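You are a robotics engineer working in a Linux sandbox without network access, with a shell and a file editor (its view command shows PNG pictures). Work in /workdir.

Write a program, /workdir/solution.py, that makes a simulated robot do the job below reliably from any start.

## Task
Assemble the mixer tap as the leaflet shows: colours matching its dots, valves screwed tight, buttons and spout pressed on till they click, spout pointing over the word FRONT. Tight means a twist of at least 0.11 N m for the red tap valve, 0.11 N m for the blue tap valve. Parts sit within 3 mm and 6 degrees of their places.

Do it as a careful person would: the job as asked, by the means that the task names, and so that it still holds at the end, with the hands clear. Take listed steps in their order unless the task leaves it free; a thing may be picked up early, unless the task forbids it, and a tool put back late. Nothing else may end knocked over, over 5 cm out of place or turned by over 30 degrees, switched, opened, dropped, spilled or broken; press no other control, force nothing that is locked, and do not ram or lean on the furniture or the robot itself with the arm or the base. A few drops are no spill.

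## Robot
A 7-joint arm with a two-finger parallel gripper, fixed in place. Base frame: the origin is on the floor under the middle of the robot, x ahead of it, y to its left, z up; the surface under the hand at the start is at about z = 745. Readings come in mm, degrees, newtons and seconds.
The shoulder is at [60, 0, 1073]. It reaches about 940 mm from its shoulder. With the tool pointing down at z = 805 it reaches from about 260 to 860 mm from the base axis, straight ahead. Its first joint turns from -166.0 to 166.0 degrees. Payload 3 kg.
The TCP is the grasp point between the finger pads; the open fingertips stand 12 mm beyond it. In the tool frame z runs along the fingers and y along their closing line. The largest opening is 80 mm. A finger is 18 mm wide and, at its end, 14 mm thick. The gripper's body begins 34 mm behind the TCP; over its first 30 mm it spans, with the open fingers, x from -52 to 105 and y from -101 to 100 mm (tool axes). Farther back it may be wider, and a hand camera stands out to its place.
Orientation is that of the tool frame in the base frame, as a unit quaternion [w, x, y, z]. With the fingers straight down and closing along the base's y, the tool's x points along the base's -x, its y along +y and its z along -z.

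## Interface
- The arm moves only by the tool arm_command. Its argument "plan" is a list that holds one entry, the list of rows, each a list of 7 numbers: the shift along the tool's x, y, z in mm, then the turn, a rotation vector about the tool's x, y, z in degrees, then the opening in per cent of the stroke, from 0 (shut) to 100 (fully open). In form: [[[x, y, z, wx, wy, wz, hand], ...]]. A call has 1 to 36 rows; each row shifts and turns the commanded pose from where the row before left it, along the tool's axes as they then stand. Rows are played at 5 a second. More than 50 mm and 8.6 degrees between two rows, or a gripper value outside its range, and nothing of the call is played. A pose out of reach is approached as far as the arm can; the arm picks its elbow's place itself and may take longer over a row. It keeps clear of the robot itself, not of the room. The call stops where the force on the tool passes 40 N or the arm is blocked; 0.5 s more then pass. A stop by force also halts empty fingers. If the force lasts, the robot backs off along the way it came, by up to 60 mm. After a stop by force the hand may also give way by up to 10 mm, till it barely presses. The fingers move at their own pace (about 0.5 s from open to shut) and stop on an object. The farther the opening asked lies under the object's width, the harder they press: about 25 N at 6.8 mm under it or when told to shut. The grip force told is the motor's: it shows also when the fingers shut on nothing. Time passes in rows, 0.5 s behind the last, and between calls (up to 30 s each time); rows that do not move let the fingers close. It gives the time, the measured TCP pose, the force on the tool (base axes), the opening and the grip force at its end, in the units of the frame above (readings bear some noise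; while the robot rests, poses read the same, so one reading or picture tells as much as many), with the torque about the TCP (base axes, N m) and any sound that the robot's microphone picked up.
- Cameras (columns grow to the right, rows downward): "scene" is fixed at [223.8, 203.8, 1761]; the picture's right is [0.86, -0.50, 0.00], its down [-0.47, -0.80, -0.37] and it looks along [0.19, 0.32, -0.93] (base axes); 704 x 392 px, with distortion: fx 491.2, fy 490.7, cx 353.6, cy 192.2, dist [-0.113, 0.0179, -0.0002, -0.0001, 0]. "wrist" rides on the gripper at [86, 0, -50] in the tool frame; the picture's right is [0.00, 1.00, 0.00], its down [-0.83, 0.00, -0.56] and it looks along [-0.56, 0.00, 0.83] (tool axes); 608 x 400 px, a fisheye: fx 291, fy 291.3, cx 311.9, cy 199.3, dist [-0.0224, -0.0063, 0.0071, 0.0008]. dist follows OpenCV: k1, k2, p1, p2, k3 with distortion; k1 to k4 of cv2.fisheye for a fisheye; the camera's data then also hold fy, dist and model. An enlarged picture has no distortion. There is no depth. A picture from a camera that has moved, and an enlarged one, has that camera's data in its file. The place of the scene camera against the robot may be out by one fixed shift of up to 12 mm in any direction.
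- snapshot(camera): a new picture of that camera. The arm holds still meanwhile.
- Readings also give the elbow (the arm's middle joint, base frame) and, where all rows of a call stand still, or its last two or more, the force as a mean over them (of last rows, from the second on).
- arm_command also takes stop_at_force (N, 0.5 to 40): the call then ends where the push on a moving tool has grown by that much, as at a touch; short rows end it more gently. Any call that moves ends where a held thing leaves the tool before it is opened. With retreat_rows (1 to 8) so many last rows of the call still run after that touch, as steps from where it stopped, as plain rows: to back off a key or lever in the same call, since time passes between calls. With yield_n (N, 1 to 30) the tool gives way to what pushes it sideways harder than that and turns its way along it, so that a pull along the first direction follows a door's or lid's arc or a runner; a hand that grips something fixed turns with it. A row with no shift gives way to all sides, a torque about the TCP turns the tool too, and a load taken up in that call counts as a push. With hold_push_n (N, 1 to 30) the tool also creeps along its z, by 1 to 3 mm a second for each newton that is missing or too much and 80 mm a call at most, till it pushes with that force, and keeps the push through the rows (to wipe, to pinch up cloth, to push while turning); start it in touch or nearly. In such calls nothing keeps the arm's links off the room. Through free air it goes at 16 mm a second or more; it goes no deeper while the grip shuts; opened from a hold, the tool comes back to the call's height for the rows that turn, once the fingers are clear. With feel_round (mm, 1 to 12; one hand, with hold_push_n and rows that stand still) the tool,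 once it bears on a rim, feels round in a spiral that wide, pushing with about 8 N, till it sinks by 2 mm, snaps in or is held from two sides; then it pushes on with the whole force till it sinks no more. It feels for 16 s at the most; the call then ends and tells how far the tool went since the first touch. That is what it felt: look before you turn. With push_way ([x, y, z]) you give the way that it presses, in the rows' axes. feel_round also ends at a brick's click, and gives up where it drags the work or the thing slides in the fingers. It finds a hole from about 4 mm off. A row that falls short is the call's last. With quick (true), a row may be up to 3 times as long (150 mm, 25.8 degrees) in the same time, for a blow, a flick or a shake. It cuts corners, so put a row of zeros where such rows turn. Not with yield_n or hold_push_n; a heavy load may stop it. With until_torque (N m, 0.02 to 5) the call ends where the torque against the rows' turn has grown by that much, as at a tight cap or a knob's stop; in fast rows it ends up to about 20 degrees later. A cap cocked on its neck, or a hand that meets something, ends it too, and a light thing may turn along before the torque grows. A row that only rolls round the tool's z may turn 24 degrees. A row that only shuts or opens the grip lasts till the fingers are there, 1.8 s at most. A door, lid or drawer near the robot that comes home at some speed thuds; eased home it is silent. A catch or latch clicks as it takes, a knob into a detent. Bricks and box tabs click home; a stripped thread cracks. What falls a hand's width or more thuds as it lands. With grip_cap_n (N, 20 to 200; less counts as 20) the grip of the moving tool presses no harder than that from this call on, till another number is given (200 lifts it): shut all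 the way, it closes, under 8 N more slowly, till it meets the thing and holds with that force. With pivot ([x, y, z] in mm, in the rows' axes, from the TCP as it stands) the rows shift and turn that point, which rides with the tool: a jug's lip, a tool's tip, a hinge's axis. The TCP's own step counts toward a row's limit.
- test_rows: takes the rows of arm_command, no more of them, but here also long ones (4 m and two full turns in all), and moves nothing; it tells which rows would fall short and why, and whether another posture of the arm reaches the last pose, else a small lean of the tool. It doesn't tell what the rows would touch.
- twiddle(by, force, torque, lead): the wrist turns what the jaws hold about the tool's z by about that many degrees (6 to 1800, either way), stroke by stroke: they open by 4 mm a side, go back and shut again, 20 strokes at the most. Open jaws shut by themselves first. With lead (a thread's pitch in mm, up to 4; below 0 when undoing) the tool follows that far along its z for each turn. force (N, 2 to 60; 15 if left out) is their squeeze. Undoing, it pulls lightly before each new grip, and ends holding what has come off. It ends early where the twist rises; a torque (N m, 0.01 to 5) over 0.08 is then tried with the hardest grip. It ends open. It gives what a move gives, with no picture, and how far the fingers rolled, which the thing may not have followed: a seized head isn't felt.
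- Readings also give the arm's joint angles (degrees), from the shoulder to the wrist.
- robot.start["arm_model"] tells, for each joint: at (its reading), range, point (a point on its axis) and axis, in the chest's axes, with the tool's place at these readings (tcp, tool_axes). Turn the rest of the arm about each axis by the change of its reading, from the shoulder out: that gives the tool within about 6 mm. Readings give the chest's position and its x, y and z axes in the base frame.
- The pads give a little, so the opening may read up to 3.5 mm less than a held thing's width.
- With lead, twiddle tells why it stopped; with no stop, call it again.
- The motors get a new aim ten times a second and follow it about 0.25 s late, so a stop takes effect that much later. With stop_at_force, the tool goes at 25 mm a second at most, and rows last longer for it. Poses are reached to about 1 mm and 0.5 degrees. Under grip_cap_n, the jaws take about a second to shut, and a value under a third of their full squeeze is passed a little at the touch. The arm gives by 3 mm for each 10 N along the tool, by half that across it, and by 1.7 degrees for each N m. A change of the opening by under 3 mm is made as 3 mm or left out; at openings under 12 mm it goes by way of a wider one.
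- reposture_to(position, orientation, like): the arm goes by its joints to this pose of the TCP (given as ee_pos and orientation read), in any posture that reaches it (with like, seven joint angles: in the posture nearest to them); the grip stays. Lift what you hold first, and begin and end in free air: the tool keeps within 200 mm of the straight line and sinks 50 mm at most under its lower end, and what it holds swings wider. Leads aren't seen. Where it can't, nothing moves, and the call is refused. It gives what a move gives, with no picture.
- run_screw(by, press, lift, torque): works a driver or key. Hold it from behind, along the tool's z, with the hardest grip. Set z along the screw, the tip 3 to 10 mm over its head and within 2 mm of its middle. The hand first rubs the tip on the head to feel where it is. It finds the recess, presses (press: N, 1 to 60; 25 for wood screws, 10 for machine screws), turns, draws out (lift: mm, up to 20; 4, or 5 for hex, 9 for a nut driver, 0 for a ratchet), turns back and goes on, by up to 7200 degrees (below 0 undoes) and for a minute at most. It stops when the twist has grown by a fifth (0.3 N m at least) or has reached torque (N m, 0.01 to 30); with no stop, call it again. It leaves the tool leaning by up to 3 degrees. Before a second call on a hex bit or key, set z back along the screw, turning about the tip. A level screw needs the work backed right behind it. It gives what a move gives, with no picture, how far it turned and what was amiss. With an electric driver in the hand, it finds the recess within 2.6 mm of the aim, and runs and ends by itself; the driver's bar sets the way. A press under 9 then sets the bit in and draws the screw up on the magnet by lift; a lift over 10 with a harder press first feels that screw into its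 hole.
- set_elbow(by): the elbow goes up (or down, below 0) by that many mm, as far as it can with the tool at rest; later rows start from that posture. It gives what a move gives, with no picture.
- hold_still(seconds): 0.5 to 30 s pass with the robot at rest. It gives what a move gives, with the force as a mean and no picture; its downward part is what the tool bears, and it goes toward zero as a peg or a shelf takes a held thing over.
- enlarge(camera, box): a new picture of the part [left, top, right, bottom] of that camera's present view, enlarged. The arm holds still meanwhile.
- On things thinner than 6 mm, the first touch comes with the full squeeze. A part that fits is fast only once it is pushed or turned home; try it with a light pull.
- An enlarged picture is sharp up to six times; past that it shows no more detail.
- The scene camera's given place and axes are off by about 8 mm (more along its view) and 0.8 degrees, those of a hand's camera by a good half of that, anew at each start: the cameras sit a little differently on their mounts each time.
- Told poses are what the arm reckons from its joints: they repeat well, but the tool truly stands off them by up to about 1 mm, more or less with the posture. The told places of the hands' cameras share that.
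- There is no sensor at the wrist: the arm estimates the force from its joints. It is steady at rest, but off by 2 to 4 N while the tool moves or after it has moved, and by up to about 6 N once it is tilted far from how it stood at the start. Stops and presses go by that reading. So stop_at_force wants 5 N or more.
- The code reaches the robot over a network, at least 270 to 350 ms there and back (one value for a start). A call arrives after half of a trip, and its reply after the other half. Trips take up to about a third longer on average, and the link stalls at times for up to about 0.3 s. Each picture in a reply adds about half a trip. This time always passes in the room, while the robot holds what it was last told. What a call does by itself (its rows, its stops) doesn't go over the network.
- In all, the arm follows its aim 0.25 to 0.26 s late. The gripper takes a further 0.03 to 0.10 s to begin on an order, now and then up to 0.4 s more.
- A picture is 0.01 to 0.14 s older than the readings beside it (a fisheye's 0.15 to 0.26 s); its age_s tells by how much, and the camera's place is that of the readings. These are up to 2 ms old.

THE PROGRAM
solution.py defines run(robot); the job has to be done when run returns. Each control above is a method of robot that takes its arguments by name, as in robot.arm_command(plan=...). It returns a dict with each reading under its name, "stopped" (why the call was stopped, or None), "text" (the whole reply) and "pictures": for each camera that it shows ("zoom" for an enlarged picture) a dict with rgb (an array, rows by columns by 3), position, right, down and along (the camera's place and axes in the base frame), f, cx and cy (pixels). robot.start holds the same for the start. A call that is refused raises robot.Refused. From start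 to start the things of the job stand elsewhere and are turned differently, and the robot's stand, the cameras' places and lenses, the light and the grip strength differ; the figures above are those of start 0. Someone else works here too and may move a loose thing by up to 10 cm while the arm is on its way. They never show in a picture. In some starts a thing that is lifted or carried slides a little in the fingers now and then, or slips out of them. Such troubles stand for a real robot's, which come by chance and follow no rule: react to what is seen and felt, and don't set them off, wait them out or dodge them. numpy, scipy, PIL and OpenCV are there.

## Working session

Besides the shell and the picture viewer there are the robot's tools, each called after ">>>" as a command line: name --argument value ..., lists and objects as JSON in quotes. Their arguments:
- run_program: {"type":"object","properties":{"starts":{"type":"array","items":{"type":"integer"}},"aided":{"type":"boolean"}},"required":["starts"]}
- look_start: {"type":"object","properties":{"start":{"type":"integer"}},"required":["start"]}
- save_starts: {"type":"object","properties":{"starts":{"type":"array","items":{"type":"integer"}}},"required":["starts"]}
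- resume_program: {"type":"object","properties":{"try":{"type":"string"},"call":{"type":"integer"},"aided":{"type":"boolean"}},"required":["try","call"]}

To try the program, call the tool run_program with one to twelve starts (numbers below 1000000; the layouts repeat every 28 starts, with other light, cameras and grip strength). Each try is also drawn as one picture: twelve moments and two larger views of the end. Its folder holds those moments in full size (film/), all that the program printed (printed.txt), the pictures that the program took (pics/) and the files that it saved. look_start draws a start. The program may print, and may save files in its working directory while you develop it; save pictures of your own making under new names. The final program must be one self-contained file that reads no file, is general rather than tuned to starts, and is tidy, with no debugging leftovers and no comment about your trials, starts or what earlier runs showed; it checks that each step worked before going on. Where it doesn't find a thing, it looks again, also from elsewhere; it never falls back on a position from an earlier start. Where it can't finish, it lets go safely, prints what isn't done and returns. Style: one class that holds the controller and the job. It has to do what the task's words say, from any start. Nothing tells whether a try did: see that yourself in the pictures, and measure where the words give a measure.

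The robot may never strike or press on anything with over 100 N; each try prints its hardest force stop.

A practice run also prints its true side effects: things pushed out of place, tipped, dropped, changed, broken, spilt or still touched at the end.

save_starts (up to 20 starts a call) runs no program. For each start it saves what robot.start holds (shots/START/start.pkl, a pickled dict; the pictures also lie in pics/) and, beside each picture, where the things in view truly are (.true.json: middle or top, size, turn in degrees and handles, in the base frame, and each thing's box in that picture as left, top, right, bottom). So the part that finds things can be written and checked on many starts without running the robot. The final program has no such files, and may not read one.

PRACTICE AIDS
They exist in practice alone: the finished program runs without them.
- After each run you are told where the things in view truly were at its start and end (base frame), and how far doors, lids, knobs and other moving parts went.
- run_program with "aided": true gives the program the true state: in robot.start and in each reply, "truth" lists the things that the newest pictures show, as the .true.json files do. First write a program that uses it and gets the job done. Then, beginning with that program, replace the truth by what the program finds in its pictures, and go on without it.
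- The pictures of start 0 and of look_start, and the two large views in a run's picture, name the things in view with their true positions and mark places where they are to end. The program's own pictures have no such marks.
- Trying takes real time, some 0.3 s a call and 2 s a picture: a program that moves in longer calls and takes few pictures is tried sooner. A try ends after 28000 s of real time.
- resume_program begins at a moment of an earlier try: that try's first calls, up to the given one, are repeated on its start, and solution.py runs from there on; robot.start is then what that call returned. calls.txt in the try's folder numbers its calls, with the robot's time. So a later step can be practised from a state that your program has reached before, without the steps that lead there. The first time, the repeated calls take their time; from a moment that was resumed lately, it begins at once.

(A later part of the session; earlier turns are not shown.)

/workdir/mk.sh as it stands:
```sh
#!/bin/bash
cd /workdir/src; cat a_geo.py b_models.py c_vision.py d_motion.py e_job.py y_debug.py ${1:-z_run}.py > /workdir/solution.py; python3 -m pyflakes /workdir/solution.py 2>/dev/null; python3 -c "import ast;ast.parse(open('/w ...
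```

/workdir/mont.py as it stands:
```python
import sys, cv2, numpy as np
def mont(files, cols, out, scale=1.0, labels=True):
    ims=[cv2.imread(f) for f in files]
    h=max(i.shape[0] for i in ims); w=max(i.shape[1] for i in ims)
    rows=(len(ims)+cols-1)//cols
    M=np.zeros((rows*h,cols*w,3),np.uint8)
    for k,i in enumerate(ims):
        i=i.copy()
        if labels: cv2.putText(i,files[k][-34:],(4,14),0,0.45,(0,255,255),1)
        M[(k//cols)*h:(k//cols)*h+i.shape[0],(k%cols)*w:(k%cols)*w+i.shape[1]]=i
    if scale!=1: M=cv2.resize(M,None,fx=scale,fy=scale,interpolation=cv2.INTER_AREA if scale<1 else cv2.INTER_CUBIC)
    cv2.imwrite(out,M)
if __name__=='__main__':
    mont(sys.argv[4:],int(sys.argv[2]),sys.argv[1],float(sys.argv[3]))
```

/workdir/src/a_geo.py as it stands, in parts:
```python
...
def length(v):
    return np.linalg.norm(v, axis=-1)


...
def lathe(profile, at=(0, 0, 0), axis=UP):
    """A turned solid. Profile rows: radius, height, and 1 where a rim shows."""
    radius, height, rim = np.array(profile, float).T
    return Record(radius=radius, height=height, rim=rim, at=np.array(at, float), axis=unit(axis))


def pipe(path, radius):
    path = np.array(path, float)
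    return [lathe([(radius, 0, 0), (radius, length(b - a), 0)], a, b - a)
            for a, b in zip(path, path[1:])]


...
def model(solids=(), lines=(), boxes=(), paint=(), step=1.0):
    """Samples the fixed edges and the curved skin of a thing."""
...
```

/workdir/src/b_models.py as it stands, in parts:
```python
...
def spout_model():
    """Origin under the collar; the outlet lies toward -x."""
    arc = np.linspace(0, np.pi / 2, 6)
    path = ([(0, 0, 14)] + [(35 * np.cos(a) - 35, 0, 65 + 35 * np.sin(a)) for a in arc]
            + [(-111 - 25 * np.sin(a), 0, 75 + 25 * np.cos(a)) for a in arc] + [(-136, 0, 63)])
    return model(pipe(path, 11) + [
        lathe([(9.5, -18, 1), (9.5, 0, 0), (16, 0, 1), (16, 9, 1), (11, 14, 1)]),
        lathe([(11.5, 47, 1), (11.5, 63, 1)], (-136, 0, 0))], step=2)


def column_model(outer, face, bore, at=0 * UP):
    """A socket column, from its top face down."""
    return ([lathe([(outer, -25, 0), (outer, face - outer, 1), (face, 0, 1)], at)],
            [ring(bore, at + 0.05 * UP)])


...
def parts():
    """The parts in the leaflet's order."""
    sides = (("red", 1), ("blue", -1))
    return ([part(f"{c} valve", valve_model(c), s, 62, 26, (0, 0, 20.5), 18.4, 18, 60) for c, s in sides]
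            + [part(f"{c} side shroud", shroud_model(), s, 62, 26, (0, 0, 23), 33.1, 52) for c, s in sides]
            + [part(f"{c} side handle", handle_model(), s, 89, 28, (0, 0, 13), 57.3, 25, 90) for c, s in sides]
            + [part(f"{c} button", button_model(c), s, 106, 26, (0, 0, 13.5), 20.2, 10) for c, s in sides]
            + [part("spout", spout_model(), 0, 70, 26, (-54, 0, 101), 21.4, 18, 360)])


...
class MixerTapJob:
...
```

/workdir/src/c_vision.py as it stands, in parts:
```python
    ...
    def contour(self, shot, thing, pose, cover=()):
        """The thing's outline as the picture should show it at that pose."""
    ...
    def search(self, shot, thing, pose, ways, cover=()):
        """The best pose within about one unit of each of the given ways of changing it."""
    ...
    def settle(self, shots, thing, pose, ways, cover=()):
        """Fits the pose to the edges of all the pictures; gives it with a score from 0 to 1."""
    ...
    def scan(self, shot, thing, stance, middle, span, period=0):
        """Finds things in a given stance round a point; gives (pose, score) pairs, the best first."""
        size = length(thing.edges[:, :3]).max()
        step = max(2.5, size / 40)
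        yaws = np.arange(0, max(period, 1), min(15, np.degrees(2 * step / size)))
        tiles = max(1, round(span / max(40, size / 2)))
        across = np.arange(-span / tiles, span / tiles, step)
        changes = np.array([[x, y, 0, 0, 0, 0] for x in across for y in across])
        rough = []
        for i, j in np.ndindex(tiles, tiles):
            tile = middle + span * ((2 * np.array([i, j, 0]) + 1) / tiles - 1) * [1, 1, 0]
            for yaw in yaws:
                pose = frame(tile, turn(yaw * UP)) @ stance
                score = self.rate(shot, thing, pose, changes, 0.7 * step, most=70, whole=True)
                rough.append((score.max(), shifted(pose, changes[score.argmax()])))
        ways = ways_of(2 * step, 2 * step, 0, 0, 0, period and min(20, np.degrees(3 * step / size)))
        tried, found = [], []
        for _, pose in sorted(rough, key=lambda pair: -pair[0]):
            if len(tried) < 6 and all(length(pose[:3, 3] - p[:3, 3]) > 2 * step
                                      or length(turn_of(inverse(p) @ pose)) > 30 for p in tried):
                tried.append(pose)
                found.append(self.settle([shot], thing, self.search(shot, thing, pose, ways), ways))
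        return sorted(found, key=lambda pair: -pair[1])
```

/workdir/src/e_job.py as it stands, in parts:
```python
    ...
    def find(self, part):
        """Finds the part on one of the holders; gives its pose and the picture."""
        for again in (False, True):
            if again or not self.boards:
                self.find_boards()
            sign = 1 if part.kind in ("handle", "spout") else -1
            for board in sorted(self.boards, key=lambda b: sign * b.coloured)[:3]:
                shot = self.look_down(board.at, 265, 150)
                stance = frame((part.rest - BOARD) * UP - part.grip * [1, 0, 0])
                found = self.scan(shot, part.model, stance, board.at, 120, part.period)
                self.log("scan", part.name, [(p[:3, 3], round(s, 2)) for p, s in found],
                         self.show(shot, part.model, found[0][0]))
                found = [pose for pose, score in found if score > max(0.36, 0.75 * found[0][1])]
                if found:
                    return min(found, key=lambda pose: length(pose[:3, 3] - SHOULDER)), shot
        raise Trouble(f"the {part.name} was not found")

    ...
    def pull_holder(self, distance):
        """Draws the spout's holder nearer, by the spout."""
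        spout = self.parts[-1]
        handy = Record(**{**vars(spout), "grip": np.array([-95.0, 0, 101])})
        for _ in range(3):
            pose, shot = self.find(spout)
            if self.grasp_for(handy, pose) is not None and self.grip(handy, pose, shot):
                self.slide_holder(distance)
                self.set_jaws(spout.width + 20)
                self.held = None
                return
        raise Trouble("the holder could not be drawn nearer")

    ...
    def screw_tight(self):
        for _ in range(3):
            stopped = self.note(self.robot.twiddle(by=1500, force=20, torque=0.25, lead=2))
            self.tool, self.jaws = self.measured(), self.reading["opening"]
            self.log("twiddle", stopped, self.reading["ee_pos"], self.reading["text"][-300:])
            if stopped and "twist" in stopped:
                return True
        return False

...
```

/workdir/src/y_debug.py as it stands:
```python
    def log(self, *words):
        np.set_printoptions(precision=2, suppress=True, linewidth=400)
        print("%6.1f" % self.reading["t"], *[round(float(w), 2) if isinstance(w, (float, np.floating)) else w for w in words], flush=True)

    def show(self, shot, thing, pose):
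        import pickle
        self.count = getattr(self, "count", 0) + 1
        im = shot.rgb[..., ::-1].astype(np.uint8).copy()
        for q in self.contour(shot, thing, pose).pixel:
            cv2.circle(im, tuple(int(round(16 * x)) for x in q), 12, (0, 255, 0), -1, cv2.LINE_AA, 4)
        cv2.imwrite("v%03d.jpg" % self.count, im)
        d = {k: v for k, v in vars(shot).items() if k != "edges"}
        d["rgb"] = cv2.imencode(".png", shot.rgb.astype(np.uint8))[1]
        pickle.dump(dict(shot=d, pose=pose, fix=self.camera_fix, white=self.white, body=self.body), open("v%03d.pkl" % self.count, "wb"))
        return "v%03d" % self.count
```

View /workdir/pics/m1.png

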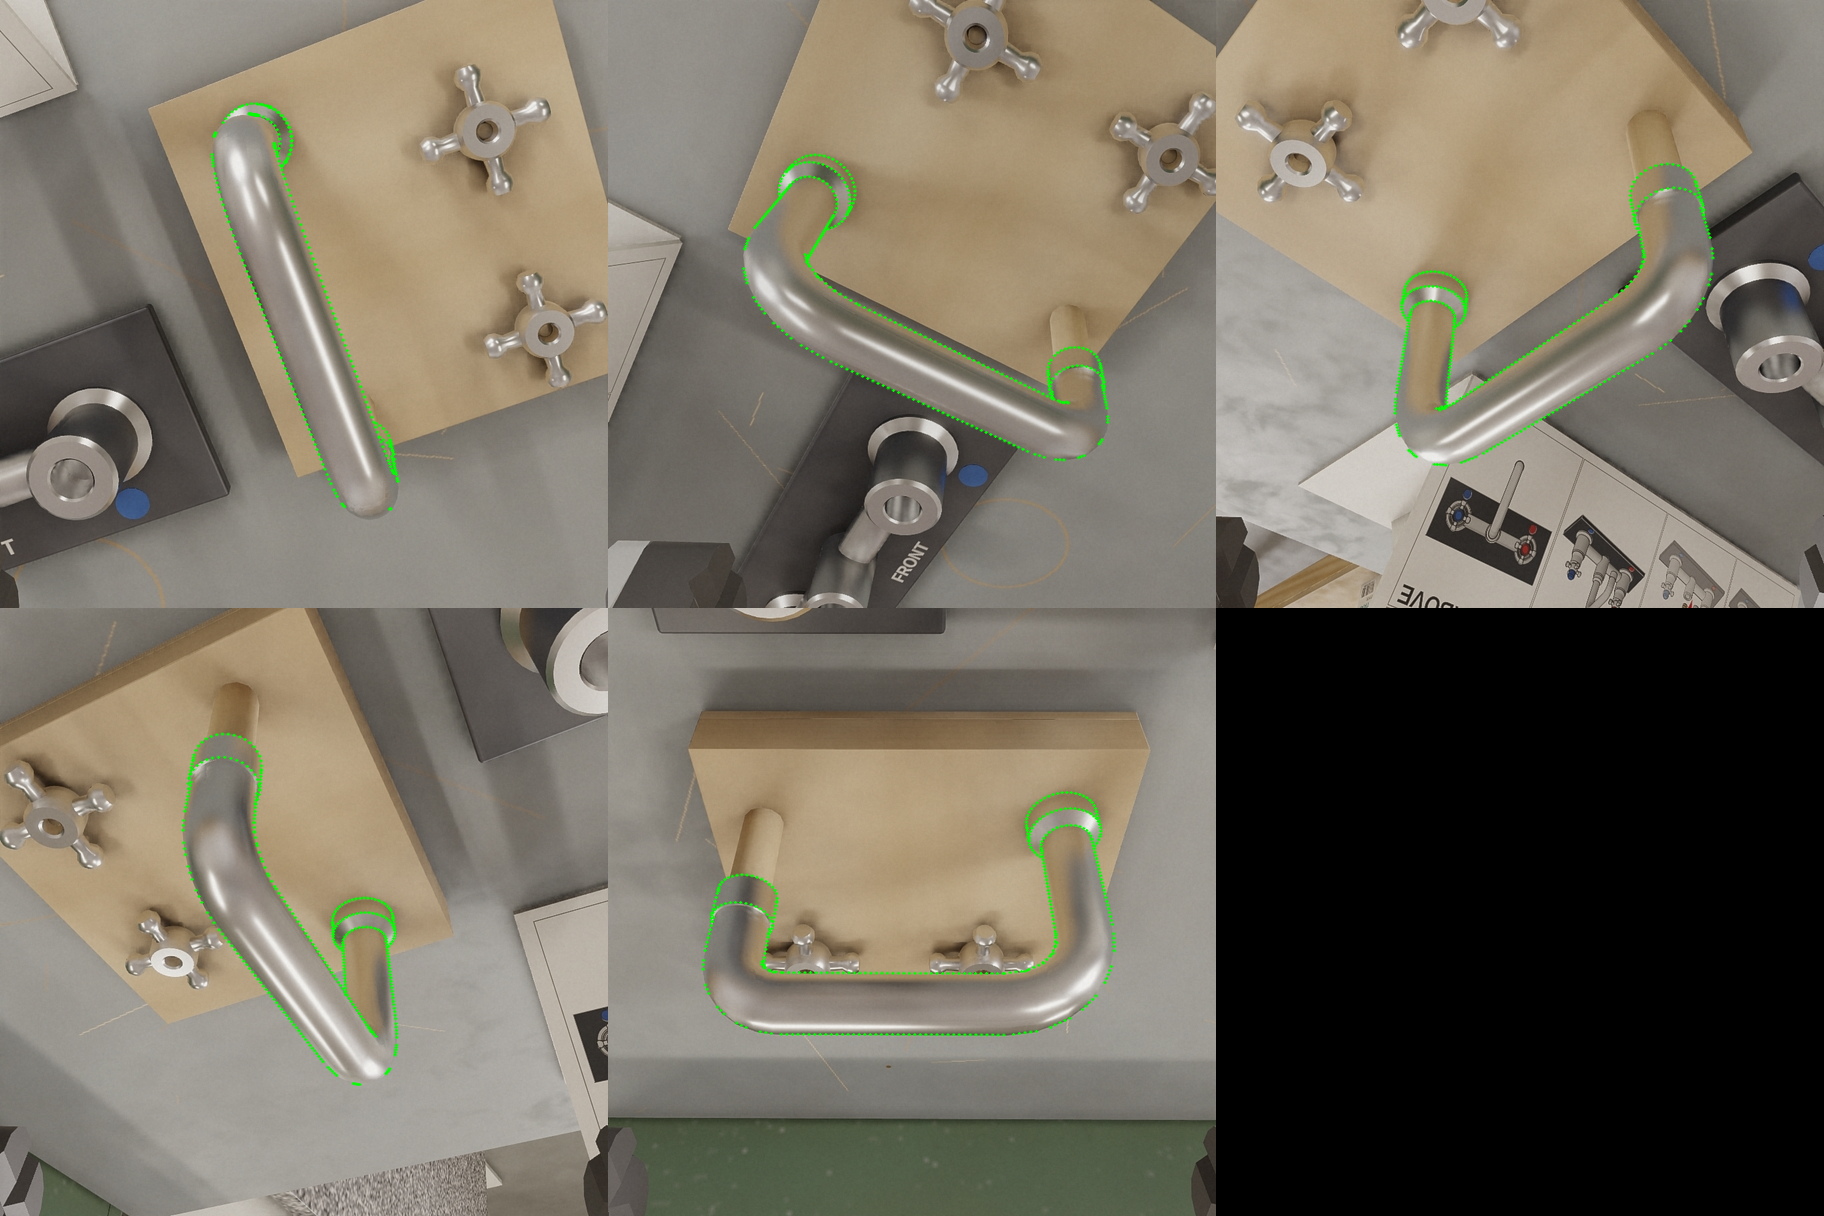

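```bash
cd /workdir/src; python3 - <<'E'
s=open('b_models.py').read()
a=s.index("    path = ([(0, 0, 14)]"); b=s.index("def column_model")
s=s[:a]+'''    path = ([(0, 0, 16)] + [(34 * np.cos(a) - 34, 0, 66.2 + 34 * np.sin(a)) for a in arc]
            + [(-115.2 - 20 * np.sin(a), 0, 80.2 + 20 * np.cos(a)) for a in arc] + [(-135.2, 0, 62)])
    return model(pipe(path, 11) + [
        lathe([(9.5, -18, 1), (9.5, 0, 0), (15.9, 0, 1), (15.9, 10.8, 1), (11, 16, 1)]),
        lathe([(12, 47, 1), (12, 62, 1)], (-135.2, 0, 0))], step=2)


'''+s[b:]
s=s.replace("(-54, 0, 101)","(-54, 0, 103)")
open('b_models.py','w').write(s)
s=open('e_job.py').read()
s=s.replace("[-95.0, 0, 101]","[-95.0, 0, 103]")
open('e_job.py','w').write(s)
s=open('c_vision.py').read()
s=s.replace('''                found.append(self.settle([shot], thing, self.search(shot, thing, pose, ways), ways))
''','''                pose, score = self.settle([shot], thing, self.search(shot, thing, pose, ways), ways)
                found.append((pose, score * min(1, self.contour(shot, thing, pose).share / 0.7)))
''')
open('c_vision.py','w').write(s)
E
../mk.sh
```

```text
(no output)
```

>>> run_program --starts '[12]'

```text
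start 12: the program ran to its end; ended at 531 s after 175 calls; force stops 0; side effects: none; picture: runs/017_start12/film.png
truly, at the start (base frame, mm): tap shroud middle [357.0, 586.0, 784.0], turned -44.0 degrees; cross handle middle [820.0, 99.0, 781.0], turned -45.0 degrees; tap shroud middle [299.0, 642.0, 784.0], turned -44.0 degrees; cross handle middle [887.0, 166.0, 781.0], turned -45.0 degrees; red tap valve middle [312.0, 539.0, 788.0], turned -44.0 degrees; red index button middle [341.0, 685.0, 778.0], turned -44.0 degrees; blue tap valve middle [254.0, 595.0, 788.0], turned -44.0 degrees; blue index button middle [399.0, 629.0, 778.0], turned -44.0 degrees; tap spout middle [795.0, 208.0, 819.0], turned -45.0 degrees; valve holder middle [325.0, 610.0, 758.0], turned -44.0 degrees; tap body middle [608.0, 332.0, 780.0], turned -45.0 degrees
truly, at the end (base frame, mm): tap shroud middle [545.0, 396.0, 820.0], turned -62.0 degrees; cross handle middle [544.0, 396.0, 842.0], turned 44.0 degrees; tap shroud middle [671.0, 268.0, 820.0], turned -68.0 degrees; cross handle middle [672.0, 269.0, 842.0], turned 45.0 degrees; red index button middle [544.0, 396.0, 858.0], turned -65.0 degrees; blue index button middle [672.0, 269.0, 858.0], turned -61.0 degrees; tap spout middle [561.0, 285.0, 862.0], turned -45.0 degrees; tap body middle [608.0, 332.0, 780.0], turned -45.0 degrees; mixer tap leaflet middle [753.0, 561.0, 878.0], turned -47.0 degrees; spout holder middle [822.0, 177.0, 781.0], turned -51.0 degrees
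truly, parts that move: vice handle turns from 0 (shut) to 4900 (open) degrees: 0 at the start, 0 to 0 on the way, 0 at the end; vice jaw slides from -2 (shut) to 55 (open) mm: -2 at the start, -2 to -2 on the way, -2 at the end
p.float32(0.09))] v041
 419.4 near [0.4  0.08 0.  ] 0.76 v042
 419.4 both [339.86 684.46 771.63] 0.0 0.75
 424.9 width 20.0
 431.4 held [-0.32 -0.27 13.57] was [ 0.  -0.  13.5] [-0.58  0.06 -0.  ] 0.63 v043
 431.4 target [ 0.4  -0.29  0.  ] 0.51 v044
 431.4 shift [ 0.3   0.09 -9.26]
 436.1 lower 7.61 [-1.9, -2.7, 6.8] None
 438.6 press [544.6, 396.8, 871.5] [-3.1, -3.8, 10.9] False
 439.6 press [544.3, 396.5, 864.5] [-1.7, -2.4, 1.6] True
 443.9 seat [-0.74 -0.45 -0.18] [ 0.  0. -0.] 0.75 v045
 443.9 DONE red button
 447.7 scan blue button [(array([397.3 , 628.94, 771.85]), np.float32(0.8)), (array([309.81, 539.62, 771.85]), np.float32(0.21)), (array([310.28, 538.96, 771.85]), np.float32(0.2)), (array([252.92, 595.07, 771.85]), np.float32(0.18)), (array([192.19, 486.44, 771.85]), np.float32(0.1)), (array([363.06, 521.46, 771.85]), np.float32(0.09))] v046
 452.4 near [0.42 0.1  0.  ] 0.73 v047
 452.4 both [397.54 628.86 771.46] 0.0 0.72
 458.2 width 20.0
 465.4 held [-0.09 -0.33 11.95] was [ 0.   0.  13.5] [-0.55  0.49  0.  ] 0.61 v048
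 465.4 target [ 0.32 -0.13  0.  ] 0.39 v049
 465.4 shift [  0.64   0.03 -11.65]
 470.1 lower 3.11 [0.1, -1.1, 2.4] None
 472.5 press [671.3, 269.1, 864.7] [-1.3, -1.6, 5.0] False
 473.5 press [671.4, 269.1, 864.6] [-3.0, -2.5, 9.0] False
 474.5 press [671.5, 269.1, 863.5] [-5.2, -3.3, 11.5] True
 478.4 seat [-0.65 -0.33 -1.14] [ 0.  0. -0.] 0.69 v050
 478.4 DONE blue button
 482.3 scan spout [(array([788.27, 205.25, 771.85]), np.float32(0.54)), (array([788.28, 205.26, 771.85]), np.float32(0.53)), (array([667.25,  80.66, 771.85]), np.float32(0.23)), (array([607.09, 299.46, 771.85]), np.float64(0.22)), (array([667.24, 296.92, 771.85]), np.float64(0.14)), (array([663.72, 304.92, 771.85]), np.float64(0.09))] v051
 497.1 near [ 0.04 -0.5   0.  ] 0.6 v052
 497.1 both [788.1  204.89 771.07] 45.17 0.52
 503.0 width 21.2
 512.5 held [ 53.28  -0.03 102.19] was [ 54.   0. 103.] [-0.15 -0.16  0.28] 0.56 v053
 512.5 shift [  0.66   0.88 -10.27]
 517.9 lower 1.32 [-0.2, -1.6, -3.3] None
 520.2 press [569.5, 295.0, 916.6] [-1.3, -1.5, -0.3] False
 521.2 press [569.3, 294.9, 916.5] [-2.3, -2.0, 2.9] False
 522.2 press [569.3, 294.8, 916.3] [-3.9, -2.8, 6.8] False
 523.3 press [569.2, 294.6, 916.1] [-5.6, -4.1, 11.1] False
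 524.3 press [569.1, 294.9, 916.1] [-7.3, -6.2, 15.8] False
 525.4 press [569.7, 294.9, 915.6] [-4.1, -4.3, 18.9] True
 528.9 seat [-0.69 -0.13 -5.47] [ 0.    0.   -0.01] 0.46 v054
 528.9 FAILED spout
The tap is assembled.
```

```bash
cd /workdir; sed -i 's/^    def log(self, \*words):/    def log(self, *words):/' src/y_debug.py; sed 's/np.float32//g; s/np.float64//g; s/array//g' runs/017_start12/printed.txt | cut -c1-200
```

```text
   2.6 body [(([605.24, 330.56, 744.5 ]), (0.6230484)), (([619.12, 343.84, 738.58]), (0.31519243)), (([622.29, 337.94, 738.73]), (0.19334681)), (([632.87, 345.95, 750.85]), (0.13593958))]
   8.9 fingers 0.89 v001
   8.9 view [607.33 332.89 746.65] 0.65 v002
  14.2 view [606.61 332.18 746.22] 0.66 v003
  18.6 view [606.88 331.46 746.  ] 0.66 v004
  21.3 view [607.23 332.14 745.75] 0.66 v005
  24.3 view [607.06 331.72 746.59] 0.6 v006
  27.0 view [607.6  332.59 746.49] 0.62 v007
  27.0 calibrated [-0.81  3.04  1.13  0.13 -0.14  0.05] [607.34 332.53 745.85] 45.01 0.11
  34.9 boards [namespace(at=([797.39, 179.72, 771.85]), coloured=np.int64(0)), namespace(at=([315.21, 589.21, 771.85]), coloured=np.int64(4))]
  43.0 scan red valve [(([310.48, 539.49, 771.85]), (0.57)), (([310.51, 539.5 , 771.85]), (0.51)), (([340.8 , 686.25, 771.85]), (0.3)), (([340.58, 686.31, 771.85]), (0.28)), (([253.08, 595.  , 771.85]
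  52.1 near [ 0.14 -0.18  0.  ] 0.53 v009
  52.1 both [310.48 539.37 771.59] 45.25 0.54
  57.7 width 18.4
  64.8 held [-0.14 -0.33 20.8 ] was [ 0.   0.  20.5] [ 0.17 -0.23  0.96] 0.62 v010
  64.8 target [-0.12  0.17  0.  ] 0.59 v011
  64.8 shift [ 1.22 -0.36 -8.73]
  70.1 lower 6.48 [-0.3, -1.5, 0.1] stopped in row 11: the force on the tool changed by as much as was asked; the commanded pose now lies on the row's line, as far along as the tool got
 136.7 twiddle the twist at the wrist rose to the torque asked for [543.9, 396.4, 828.1] 
grip_force: 0.1
joint angles: [24.7, 34.0, 15.1, 110.3, -14.4, 37.0, -51.8]
elbow: [272.1, 121.1, 1289.9]
chest position: [0.1, 0.2, 1072.9]
chest axes: [[1.0, 0.0, 0.0], [0.0, 1.0, 0.0], [0.0, 0.0, 1.0]]
fingers rolled: 1085.0
strokes: 8
stopped: the twist at the wrist rose to the torque asked for
 138.9 seat [-0.14  0.29  0.27] [ 0.   0.  -0.4] 0.58 v012
 138.9 DONE red valve
 146.1 scan blue valve [(([252.81, 594.87, 771.85]), (0.38)), (([252.93, 594.92, 771.85]), (0.36)), (([398.73, 629.58, 771.85]), (0.29)), (([398.73, 629.6 , 771.85]), (0.27)), (([340.43, 686.24, 771.8
 154.9 near [ 0.46 -0.2   0.  ] 0.56 v014
 154.9 both [252.82 594.79 771.23] 46.68 0.38
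 160.2 width 18.4
 168.1 held [ 0.01 -0.24 20.03] was [ 0.   0.  20.5] [ 0.02  0.09 -0.53] 0.61 v015
 168.1 target [0.2  0.35 0.  ] 0.59 v016
 168.1 shift [ 1.45  0.63 -8.13]
 173.4 lower 5.18 [0.4, -1.5, -0.3] stopped in row 11: the force on the tool changed by as much as was asked; the commanded pose now lies on the row's line, as far along as the tool got
 239.9 twiddle the twist at the wrist rose to the torque asked for [671.2, 269.0, 828.1] 9.9
grip_force: 0.1
joint angles: [7.4, 40.4, 18.0, 99.7, -17.2, 41.9, -65.8]
elbow: [319.0, 59.0, 1262.8]
chest position: [0.1, 0.2, 1072.9]
chest axes: [[1.0, 0.0, 0.0], [0.0, 1.0, 0.0], [0.0, 0.0, 1.0]]
fingers rolled: 1084.0
strokes: 8
stopped: the twist at the wrist rose to the torque asked for
 242.2 seat [-0.18  0.14  0.13] [ 0.    0.   -0.49] 0.55 v017
 242.2 DONE blue valve
 249.4 scan red side shroud [(([298.25, 641.55, 771.85]), (0.63)), (([355.56, 586.15, 771.85]), (0.61)), (([203.11, 498.89, 771.85]), (0.32)), (([388.87, 629.54, 771.85]), (0.16)), (([261.95, 590.14, 
 254.1 near [ 0.41 -0.25  0.  ] 0.64 v019
 254.1 both [355.9  585.92 771.83] 0.0 0.59
 260.1 width 32.4
 266.1 held [-0.05 -0.27 22.09] was [ 0.  0. 23.] [-0.07  0.05 -0.  ] 0.68 v020
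 266.1 target [-0.1 -0.2  0. ] 0.48 v021
 266.1 shift [-0.03 -0.55 -9.33]
 274.1 lower 1.18 [-1.4, -1.5, -0.2] None
 276.7 seat [ 0.53 -0.32 -0.17] [ 0.  0. -0.] 0.67 v022
 276.7 DONE red side shroud
 280.8 scan blue side shroud [(([298.19, 641.33, 771.85]), (0.67)), (([388.86, 629.47, 771.85]), (0.17)), (([193.6 , 469.3 , 771.85]), (0.15)), (([371.87, 519.43, 771.85]), (0.15)), (([342.29, 505.48,
 285.3 near [0.26 0.15 0.  ] 0.61 v024
 285.3 both [298.32 641.37 771.71] 0.0 0.6
 291.4 width 32.9
 298.6 held [ 0.11 -0.22 22.82] was [ 0.  0. 23.] [ 0.03 -0.21  0.  ] 0.69 v025
 298.6 target [-0.13 -0.13  0.  ] 0.48 v026
 298.6 shift [ 0.12 -0.25 -9.59]
 306.6 lower 1.64 [-0.2, -0.1, -1.1] None
 309.1 seat [-0.36 -0.51  0.29] [ 0.  0. -0.] 0.61 v027
 309.1 DONE blue side shroud
 313.3 scan red side handle [(([819.2 ,  99.76, 773.85]), (0.54)), (([886.46, 166.91, 773.85]), (0.46)), (([826.42,  80.5 , 773.85]), (0.2)), (([812.32,  79.31, 773.85]), (0.18)), (([695.54, 244.3 , 7
 320.6 near [ 0.56 -0.13  0.  ] 0.48 v029
 320.6 both [819.39  99.81 773.35] 45.38 0.49
 326.9 width 57.3
 334.1 held [-0.05 -0.31 12.46] was [ 0.  0. 13.] [ 0.11 -0.43 -0.62] 0.59 v030
 334.1 target [ 0.03 -0.01  0.  ] 0.61 v031
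 334.1 shift [ 0.28  0.05 -9.6 ]
 340.0 lower 2.25 [-1.1, -1.6, 0.1] None
 342.5 seat [-1.08 -0.39 -1.44] [ 0.    0.   -0.41] 0.53 v032
 342.5 DONE red side handle
 346.5 scan blue side handle [(([886.36, 167.21, 773.85]), (0.45)), (([703.78, 256.76, 773.85]), (0.22)), (([689.02, 270.99, 773.85]), (0.21)), (([673.7 , 275.02, 773.85]), (0.21)), (([899.36, 158.68,
 350.5 scan spout [(([840.18, 255.28, 771.85]), (0.58)), (([840.18, 255.28, 771.85]), (0.58)), (([725.88, 149.71, 771.85]), (0.36)), (([641.71, 336.2 , 771.85]), (0.24)), (([751.85, 184.48, 771.85]), 
 367.2 near [1.67 0.4  0.  ] 0.5 v035
 367.2 both [840.27 255.68 770.21] 45.02 0.36
 373.0 width 21.4
 380.9 scan blue side handle [(([837.  , 119.45, 773.85]), (0.46)), (([650.45, 229.59, 773.85]), (0.2)), (([678.65, 234.46, 773.85]), (0.18)), (([689.02, 237.99, 773.85]), (0.17)), (([691.08, 236.93, 
 388.2 near [ 0.47 -0.34  0.  ] 0.47 v037
 388.2 both [837.16 119.42 773.26] 47.1 0.46
 394.3 width 57.3
 401.5 held [ 0.04 -0.23 13.18] was [ 0.  0. 13.] [-0.15  0.22  0.08] 0.54 v038
 401.5 target [ 0.12 -0.15  0.  ] 0.53 v039
 401.5 shift [ 0.91 -0.05 -9.6 ]
 407.4 lower 1.55 [0.9, -1.9, 0.3] None
 409.9 seat [-0.99 -0.34 -1.15] [ 0.    0.   -0.73] 0.53 v040
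 409.9 DONE blue side handle
 414.6 scan red button [(([339.62, 684.47, 771.85]), (0.78)), (([396.97, 628.86, 771.85]), (0.32)), (([310.14, 538.72, 771.85]), (0.21)), (([311.16, 539.69, 771.85]), (0.19)), (([252.46, 594.72, 771.8
 419.4 near [0.4  0.08 0.  ] 0.76 v042
 419.4 both [339.86 684.46 771.63] 0.0 0.75
 424.9 width 20.0
 431.4 held [-0.32 -0.27 13.57] was [ 0.  -0.  13.5] [-0.58  0.06 -0.  ] 0.63 v043
 431.4 target [ 0.4  -0.29  0.  ] 0.51 v044
 431.4 shift [ 0.3   0.09 -9.26]
 436.1 lower 7.61 [-1.9, -2.7, 6.8] None
 438.6 press [544.6, 396.8, 871.5] [-3.1, -3.8, 10.9] False
 439.6 press [544.3, 396.5, 864.5] [-1.7, -2.4, 1.6] True
 443.9 seat [-0.74 -0.45 -0.18] [ 0.  0. -0.] 0.75 v045
 443.9 DONE red button
 447.7 scan blue button [(([397.3 , 628.94, 771.85]), (0.8)), (([309.81, 539.62, 771.85]), (0.21)), (([310.28, 538.96, 771.85]), (0.2)), (([252.92, 595.07, 771.85]), (0.18)), (([192.19, 486.44, 771.85
 452.4 near [0.42 0.1  0.  ] 0.73 v047
 452.4 both [397.54 628.86 771.46] 0.0 0.72
 458.2 width 20.0
 465.4 held [-0.09 -0.33 11.95] was [ 0.   0.  13.5] [-0.55  0.49  0.  ] 0.61 v048
 465.4 target [ 0.32 -0.13  0.  ] 0.39 v049
 465.4 shift [  0.64   0.03 -11.65]
 470.1 lower 3.11 [0.1, -1.1, 2.4] None
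 472.5 press [671.3, 269.1, 864.7] [-1.3, -1.6, 5.0] False
 473.5 press [671.4, 269.1, 864.6] [-3.0, -2.5, 9.0] False
 474.5 press [671.5, 269.1, 863.5] [-5.2, -3.3, 11.5] True
 478.4 seat [-0.65 -0.33 -1.14] [ 0.  0. -0.] 0.69 v050
 478.4 DONE blue button
 482.3 scan spout [(([788.27, 205.25, 771.85]), (0.54)), (([788.28, 205.26, 771.85]), (0.53)), (([667.25,  80.66, 771.85]), (0.23)), (([607.09, 299.46, 771.85]), (0.22)), (([667.24, 296.92, 771.85]), 
 497.1 near [ 0.04 -0.5   0.  ] 0.6 v052
 497.1 both [788.1  204.89 771.07] 45.17 0.52
 503.0 width 21.2
 512.5 held [ 53.28  -0.03 102.19] was [ 54.   0. 103.] [-0.15 -0.16  0.28] 0.56 v053
 512.5 shift [  0.66   0.88 -10.27]
 517.9 lower 1.32 [-0.2, -1.6, -3.3] None
 520.2 press [569.5, 295.0, 916.6] [-1.3, -1.5, -0.3] False
 521.2 press [569.3, 294.9, 916.5] [-2.3, -2.0, 2.9] False
 522.2 press [569.3, 294.8, 916.3] [-3.9, -2.8, 6.8] False
 523.3 press [569.2, 294.6, 916.1] [-5.6, -4.1, 11.1] False
 524.3 press [569.1, 294.9, 916.1] [-7.3, -6.2, 15.8] False
 525.4 press [569.7, 294.9, 915.6] [-4.1, -4.3, 18.9] True
 528.9 seat [-0.69 -0.13 -5.47] [ 0.    0.   -0.01] 0.46 v054
 528.9 FAILED spout
The tap is assembled.
```

View /workdir/runs/017_start12/film.png

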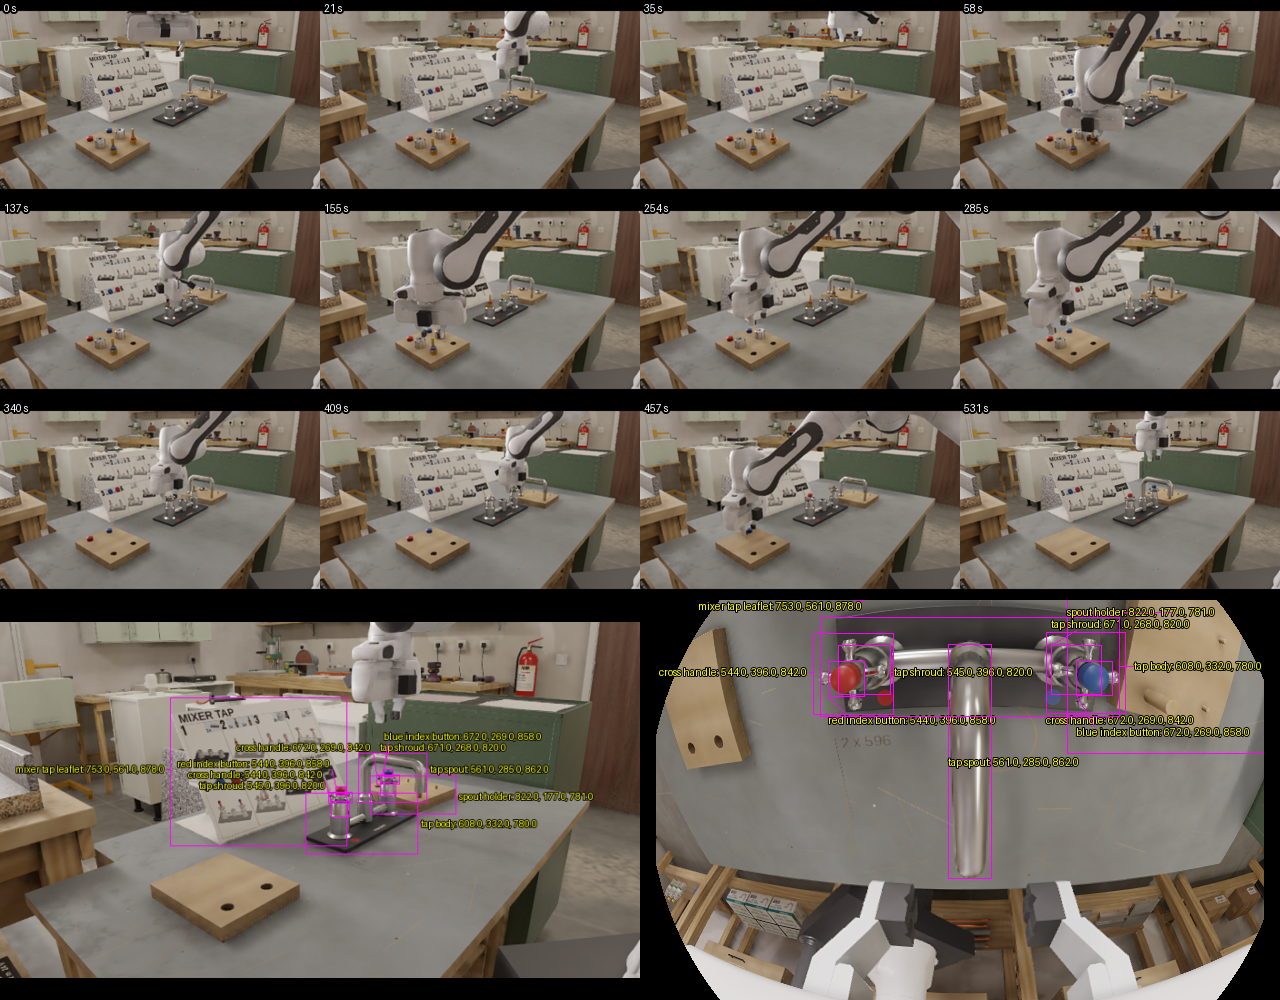

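```bash
cd /workdir; r=runs/017_start12; python3 mont.py pics/m1.png 4 0.75 $r/v005.jpg $r/v010.jpg $r/v013.jpg $r/v020.jpg $r/v030.jpg $r/v032.jpg $r/v035.jpg $r/v043.jpg $r/v045.jpg $r/v052.jpg $r/v053.jpg $r/v054.jpg; cat $r/calls.txt | awk '{print $1,$2,$3,$4,$5}' | sed -n '1,60p' | cut -c1-60 | paste - - - ; ls -la --time-style=full-iso $r/v0*.jpg | awk '{print $7,$9}' | sed 's/\..* runs.*\// /' | paste - - - - - -
```

```text
1 2.6 s arm_command 	2 2.9 s snapshot 	3 6.7 s arm_command 
4 8.9 s arm_command 	5 9.2 s enlarge 	6 10.0 s enlarge 
7 14.2 s arm_command 	8 14.5 s enlarge 	9 18.6 s arm_command 
10 18.9 s enlarge 	11 21.3 s arm_command 	12 21.7 s enlarge 
13 24.3 s arm_command 	14 24.6 s enlarge 	15 27.0 s arm_command 
16 27.3 s enlarge 	17 34.9 s arm_command 	18 35.2 s snapshot 
19 43.0 s arm_command 	20 43.3 s enlarge 	21 52.1 s arm_command 
22 52.4 s enlarge 	23 56.5 s arm_command 	24 57.7 s arm_command 
25 59.7 s arm_command 	26 64.8 s arm_command 	27 65.1 s enlarge 
28 66.7 s arm_command 	29 70.1 s arm_command 	30 136.7 s twiddle 
31 137.7 s arm_command 	32 138.9 s arm_command 	33 139.2 s enlarge 
34 146.1 s arm_command 	35 146.4 s enlarge 	36 154.9 s arm_command 
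37 155.2 s enlarge 	38 159.0 s arm_command 	39 160.2 s arm_command 
40 162.2 s arm_command 	41 168.1 s arm_command 	42 168.4 s enlarge 
43 170.1 s arm_command 	44 173.4 s arm_command 	45 239.9 s twiddle 
46 241.0 s arm_command 	47 242.2 s arm_command 	48 242.5 s enlarge 
49 249.4 s arm_command 	50 249.8 s enlarge 	51 254.1 s arm_command 
52 254.4 s enlarge 	53 258.4 s arm_command 	54 260.1 s arm_command 
55 262.1 s arm_command 	56 266.1 s arm_command 	57 266.4 s enlarge 
58 267.9 s arm_command 	59 274.1 s arm_command 	60 275.5 s arm_command 
09:17:04 v001.jpg	09:17:07 v002.jpg	09:17:15 v003.jpg	09:17:22 v004.jpg	09:17:28 v005.jpg	09:17:34 v006.jpg
09:17:40 v007.jpg	09:18:07 v008.jpg	09:18:19 v009.jpg	09:18:44 v010.jpg	09:18:44 v011.jpg	09:20:41 v012.jpg
09:20:55 v013.jpg	09:21:08 v014.jpg	09:21:34 v015.jpg	09:21:34 v016.jpg	09:23:36 v017.jpg	09:23:45 v018.jpg
09:23:53 v019.jpg	09:24:16 v020.jpg	09:24:16 v021.jpg	09:24:39 v022.jpg	09:24:46 v023.jpg	09:24:54 v024.jpg
09:25:19 v025.jpg	09:25:19 v026.jpg	09:25:39 v027.jpg	09:25:47 v028.jpg	09:25:59 v029.jpg	09:26:20 v030.jpg
09:26:21 v031.jpg	09:26:34 v032.jpg	09:26:41 v033.jpg	09:26:59 v034.jpg	09:27:20 v035.jpg	09:27:48 v036.jpg
09:27:58 v037.jpg	09:28:25 v038.jpg	09:28:25 v039.jpg	09:28:47 v040.jpg	09:28:56 v041.jpg	09:29:04 v042.jpg
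09:29:26 v043.jpg	09:29:26 v044.jpg	09:30:06 v045.jpg	09:30:13 v046.jpg	09:30:21 v047.jpg	09:30:53 v048.jpg
09:30:53 v049.jpg	09:31:36 v050.jpg	09:31:54 v051.jpg	09:32:09 v052.jpg	09:32:33 v053.jpg	09:33:28 v054.jpg
```

View /workdir/pics/m1.png

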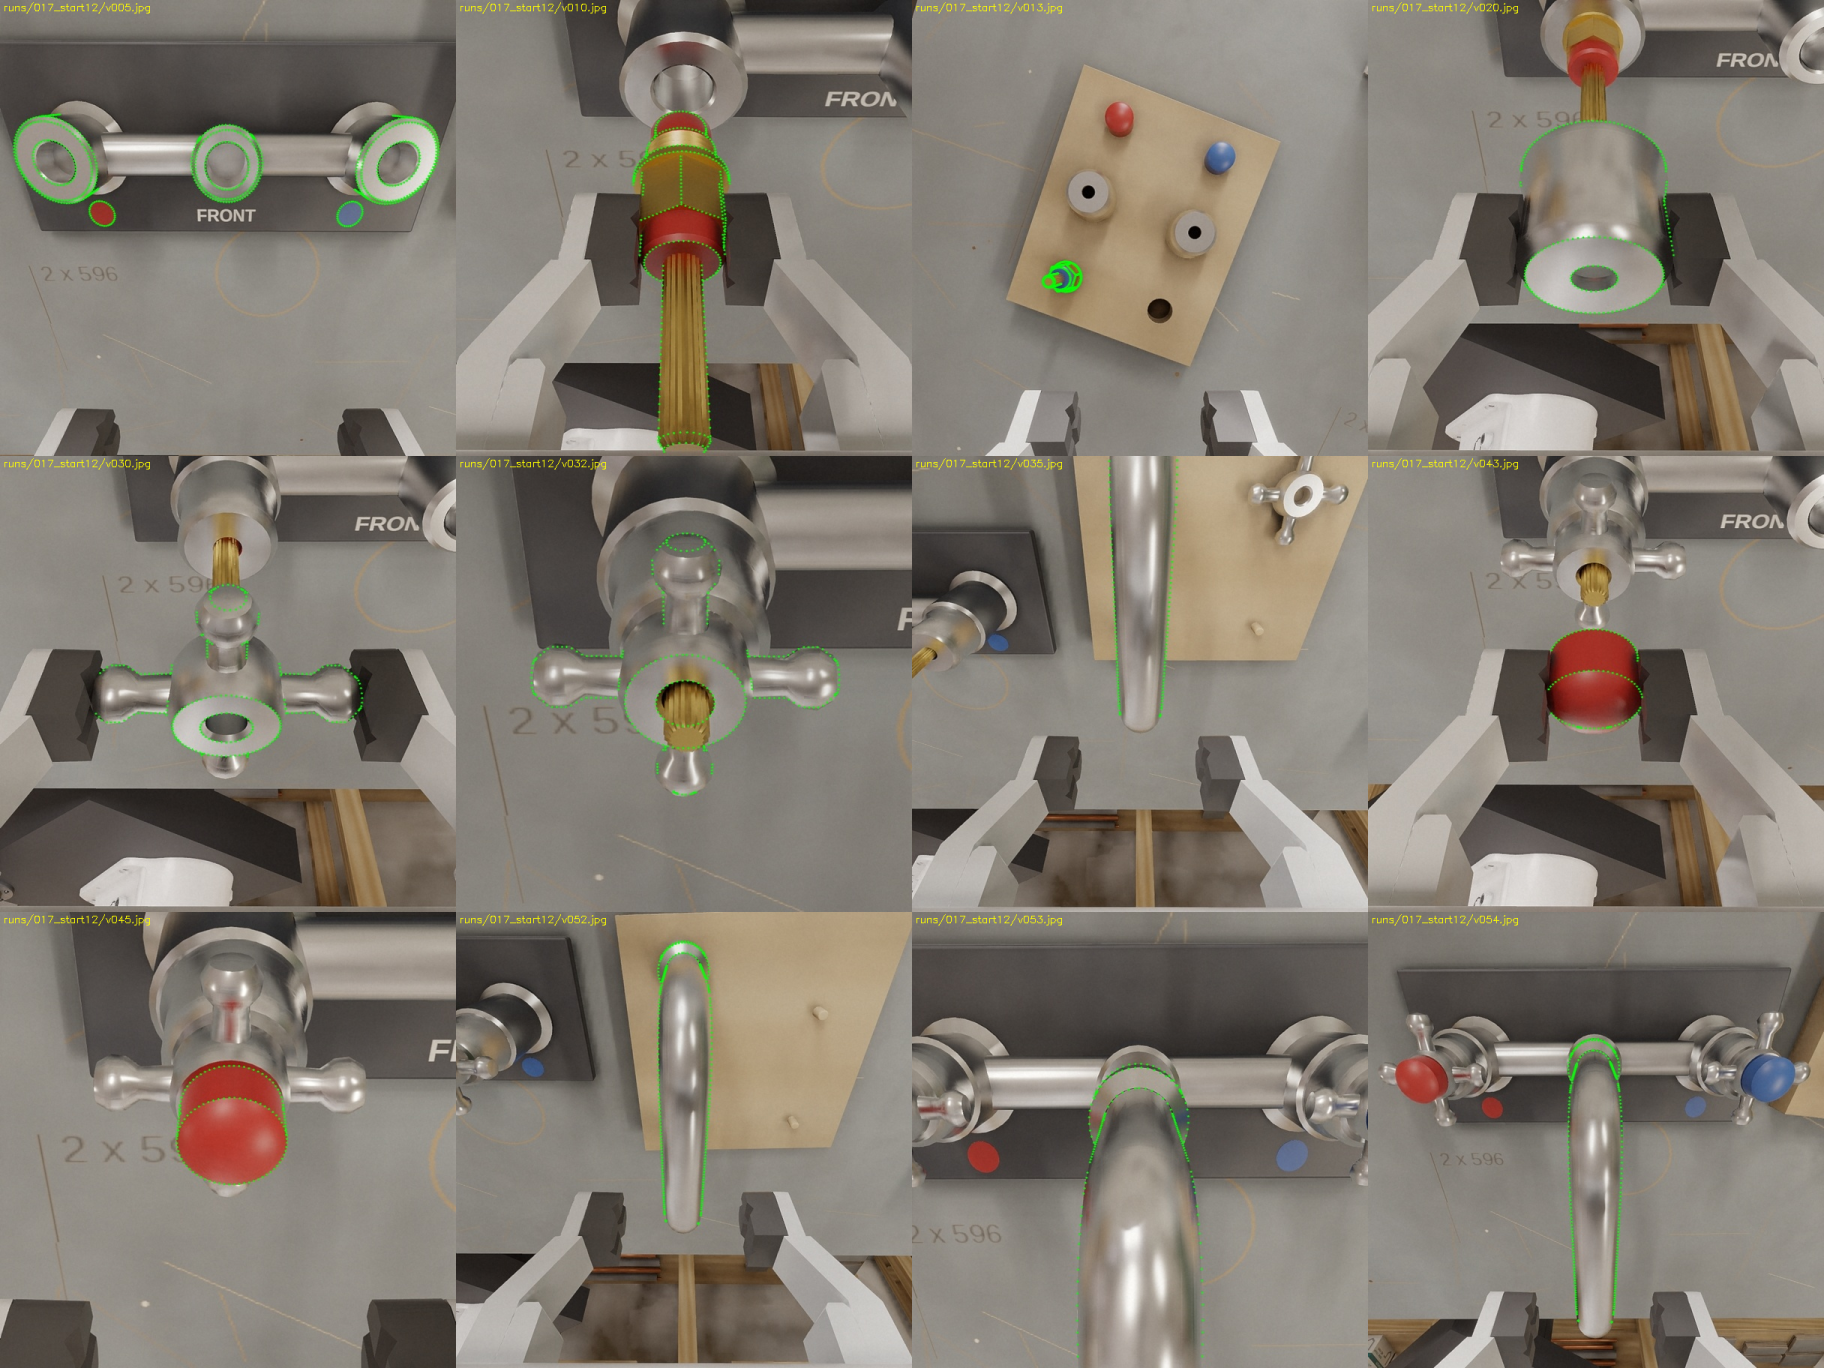

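```bash
cd /workdir/src; python3 - <<'E'
s=open('y_debug.py').read()
s=s.replace('''        print("%6.1f" % self.reading["t"], *[round(float(w), 2) if isinstance(w, (float, np.floating)) else w for w in words], flush=True)''','''        def tidy(w):
            if isinstance(w, (float, np.floating)): return round(float(w), 2)
            if isinstance(w, np.ndarray): return np.round(w.astype(float), 2).tolist()
            if isinstance(w, (list, tuple)): return [tidy(x) for x in w]
            return w
        print("%6.1f" % self.reading["t"], *[tidy(w) for w in words], flush=True)''')
s=s.replace('body=self.body)','body=self.body, truth=getattr(self.robot, "truth", None))')
s=s.replace('''        return "v%03d" % self.count''','''        truth = getattr(self.robot, "truth", None) or []
        near = [t for t in truth if "centre" in t and length(np.array(t["centre"]) - pose[:3, 3]) < 120]
        near = sorted(near, key=lambda t: length(np.array(t["centre"])[:2] - pose[:2, 3]))[:1]
        return "v%03d" % self.count + "".join(" <%s %s y%s t%s>" % (t["name"], t["centre"], t.get("yaw"), t.get("tilt")) for t in near)''')
open('y_debug.py','w').write(s)
open('z_dbg.py','w').write('''

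class Spy:
    def __init__(self, robot):
        self.inner, self.start, self.Refused, self.truth = robot, robot.start, robot.Refused, None

    def __getattr__(self, name):
        def call(**k):
            r = getattr(self.inner, name)(**k)
            if r.get("pictures") and "truth" in r:
                self.truth = r["truth"]
            for line in r.get("text", "").splitlines():
                if line.startswith("heard") or (line.startswith("stopped") and "as much as was asked" not in line):
                    print("       !!", r.get("t"), name, line, r.get("ee_pos"), r.get("force"), r.get("opening"), flush=True)
            return r
        return call


def run(robot):
    MixerTapJob(Spy(robot)).run()
''')
s=open('e_job.py').read()
s=s.replace('''[(p[:3, 3], round(s, 2)) for p, s in found],''','''[(p[:3, 3], s) for p, s in found[:3]],''')
s=s.replace(''', self.reading["text"][-300:])''',''', self.reading.get("fingers rolled"), self.reading["torque"])''')
open('e_job.py','w').write(s)
E
../mk.sh z_dbg
```

```text
(no output)
```

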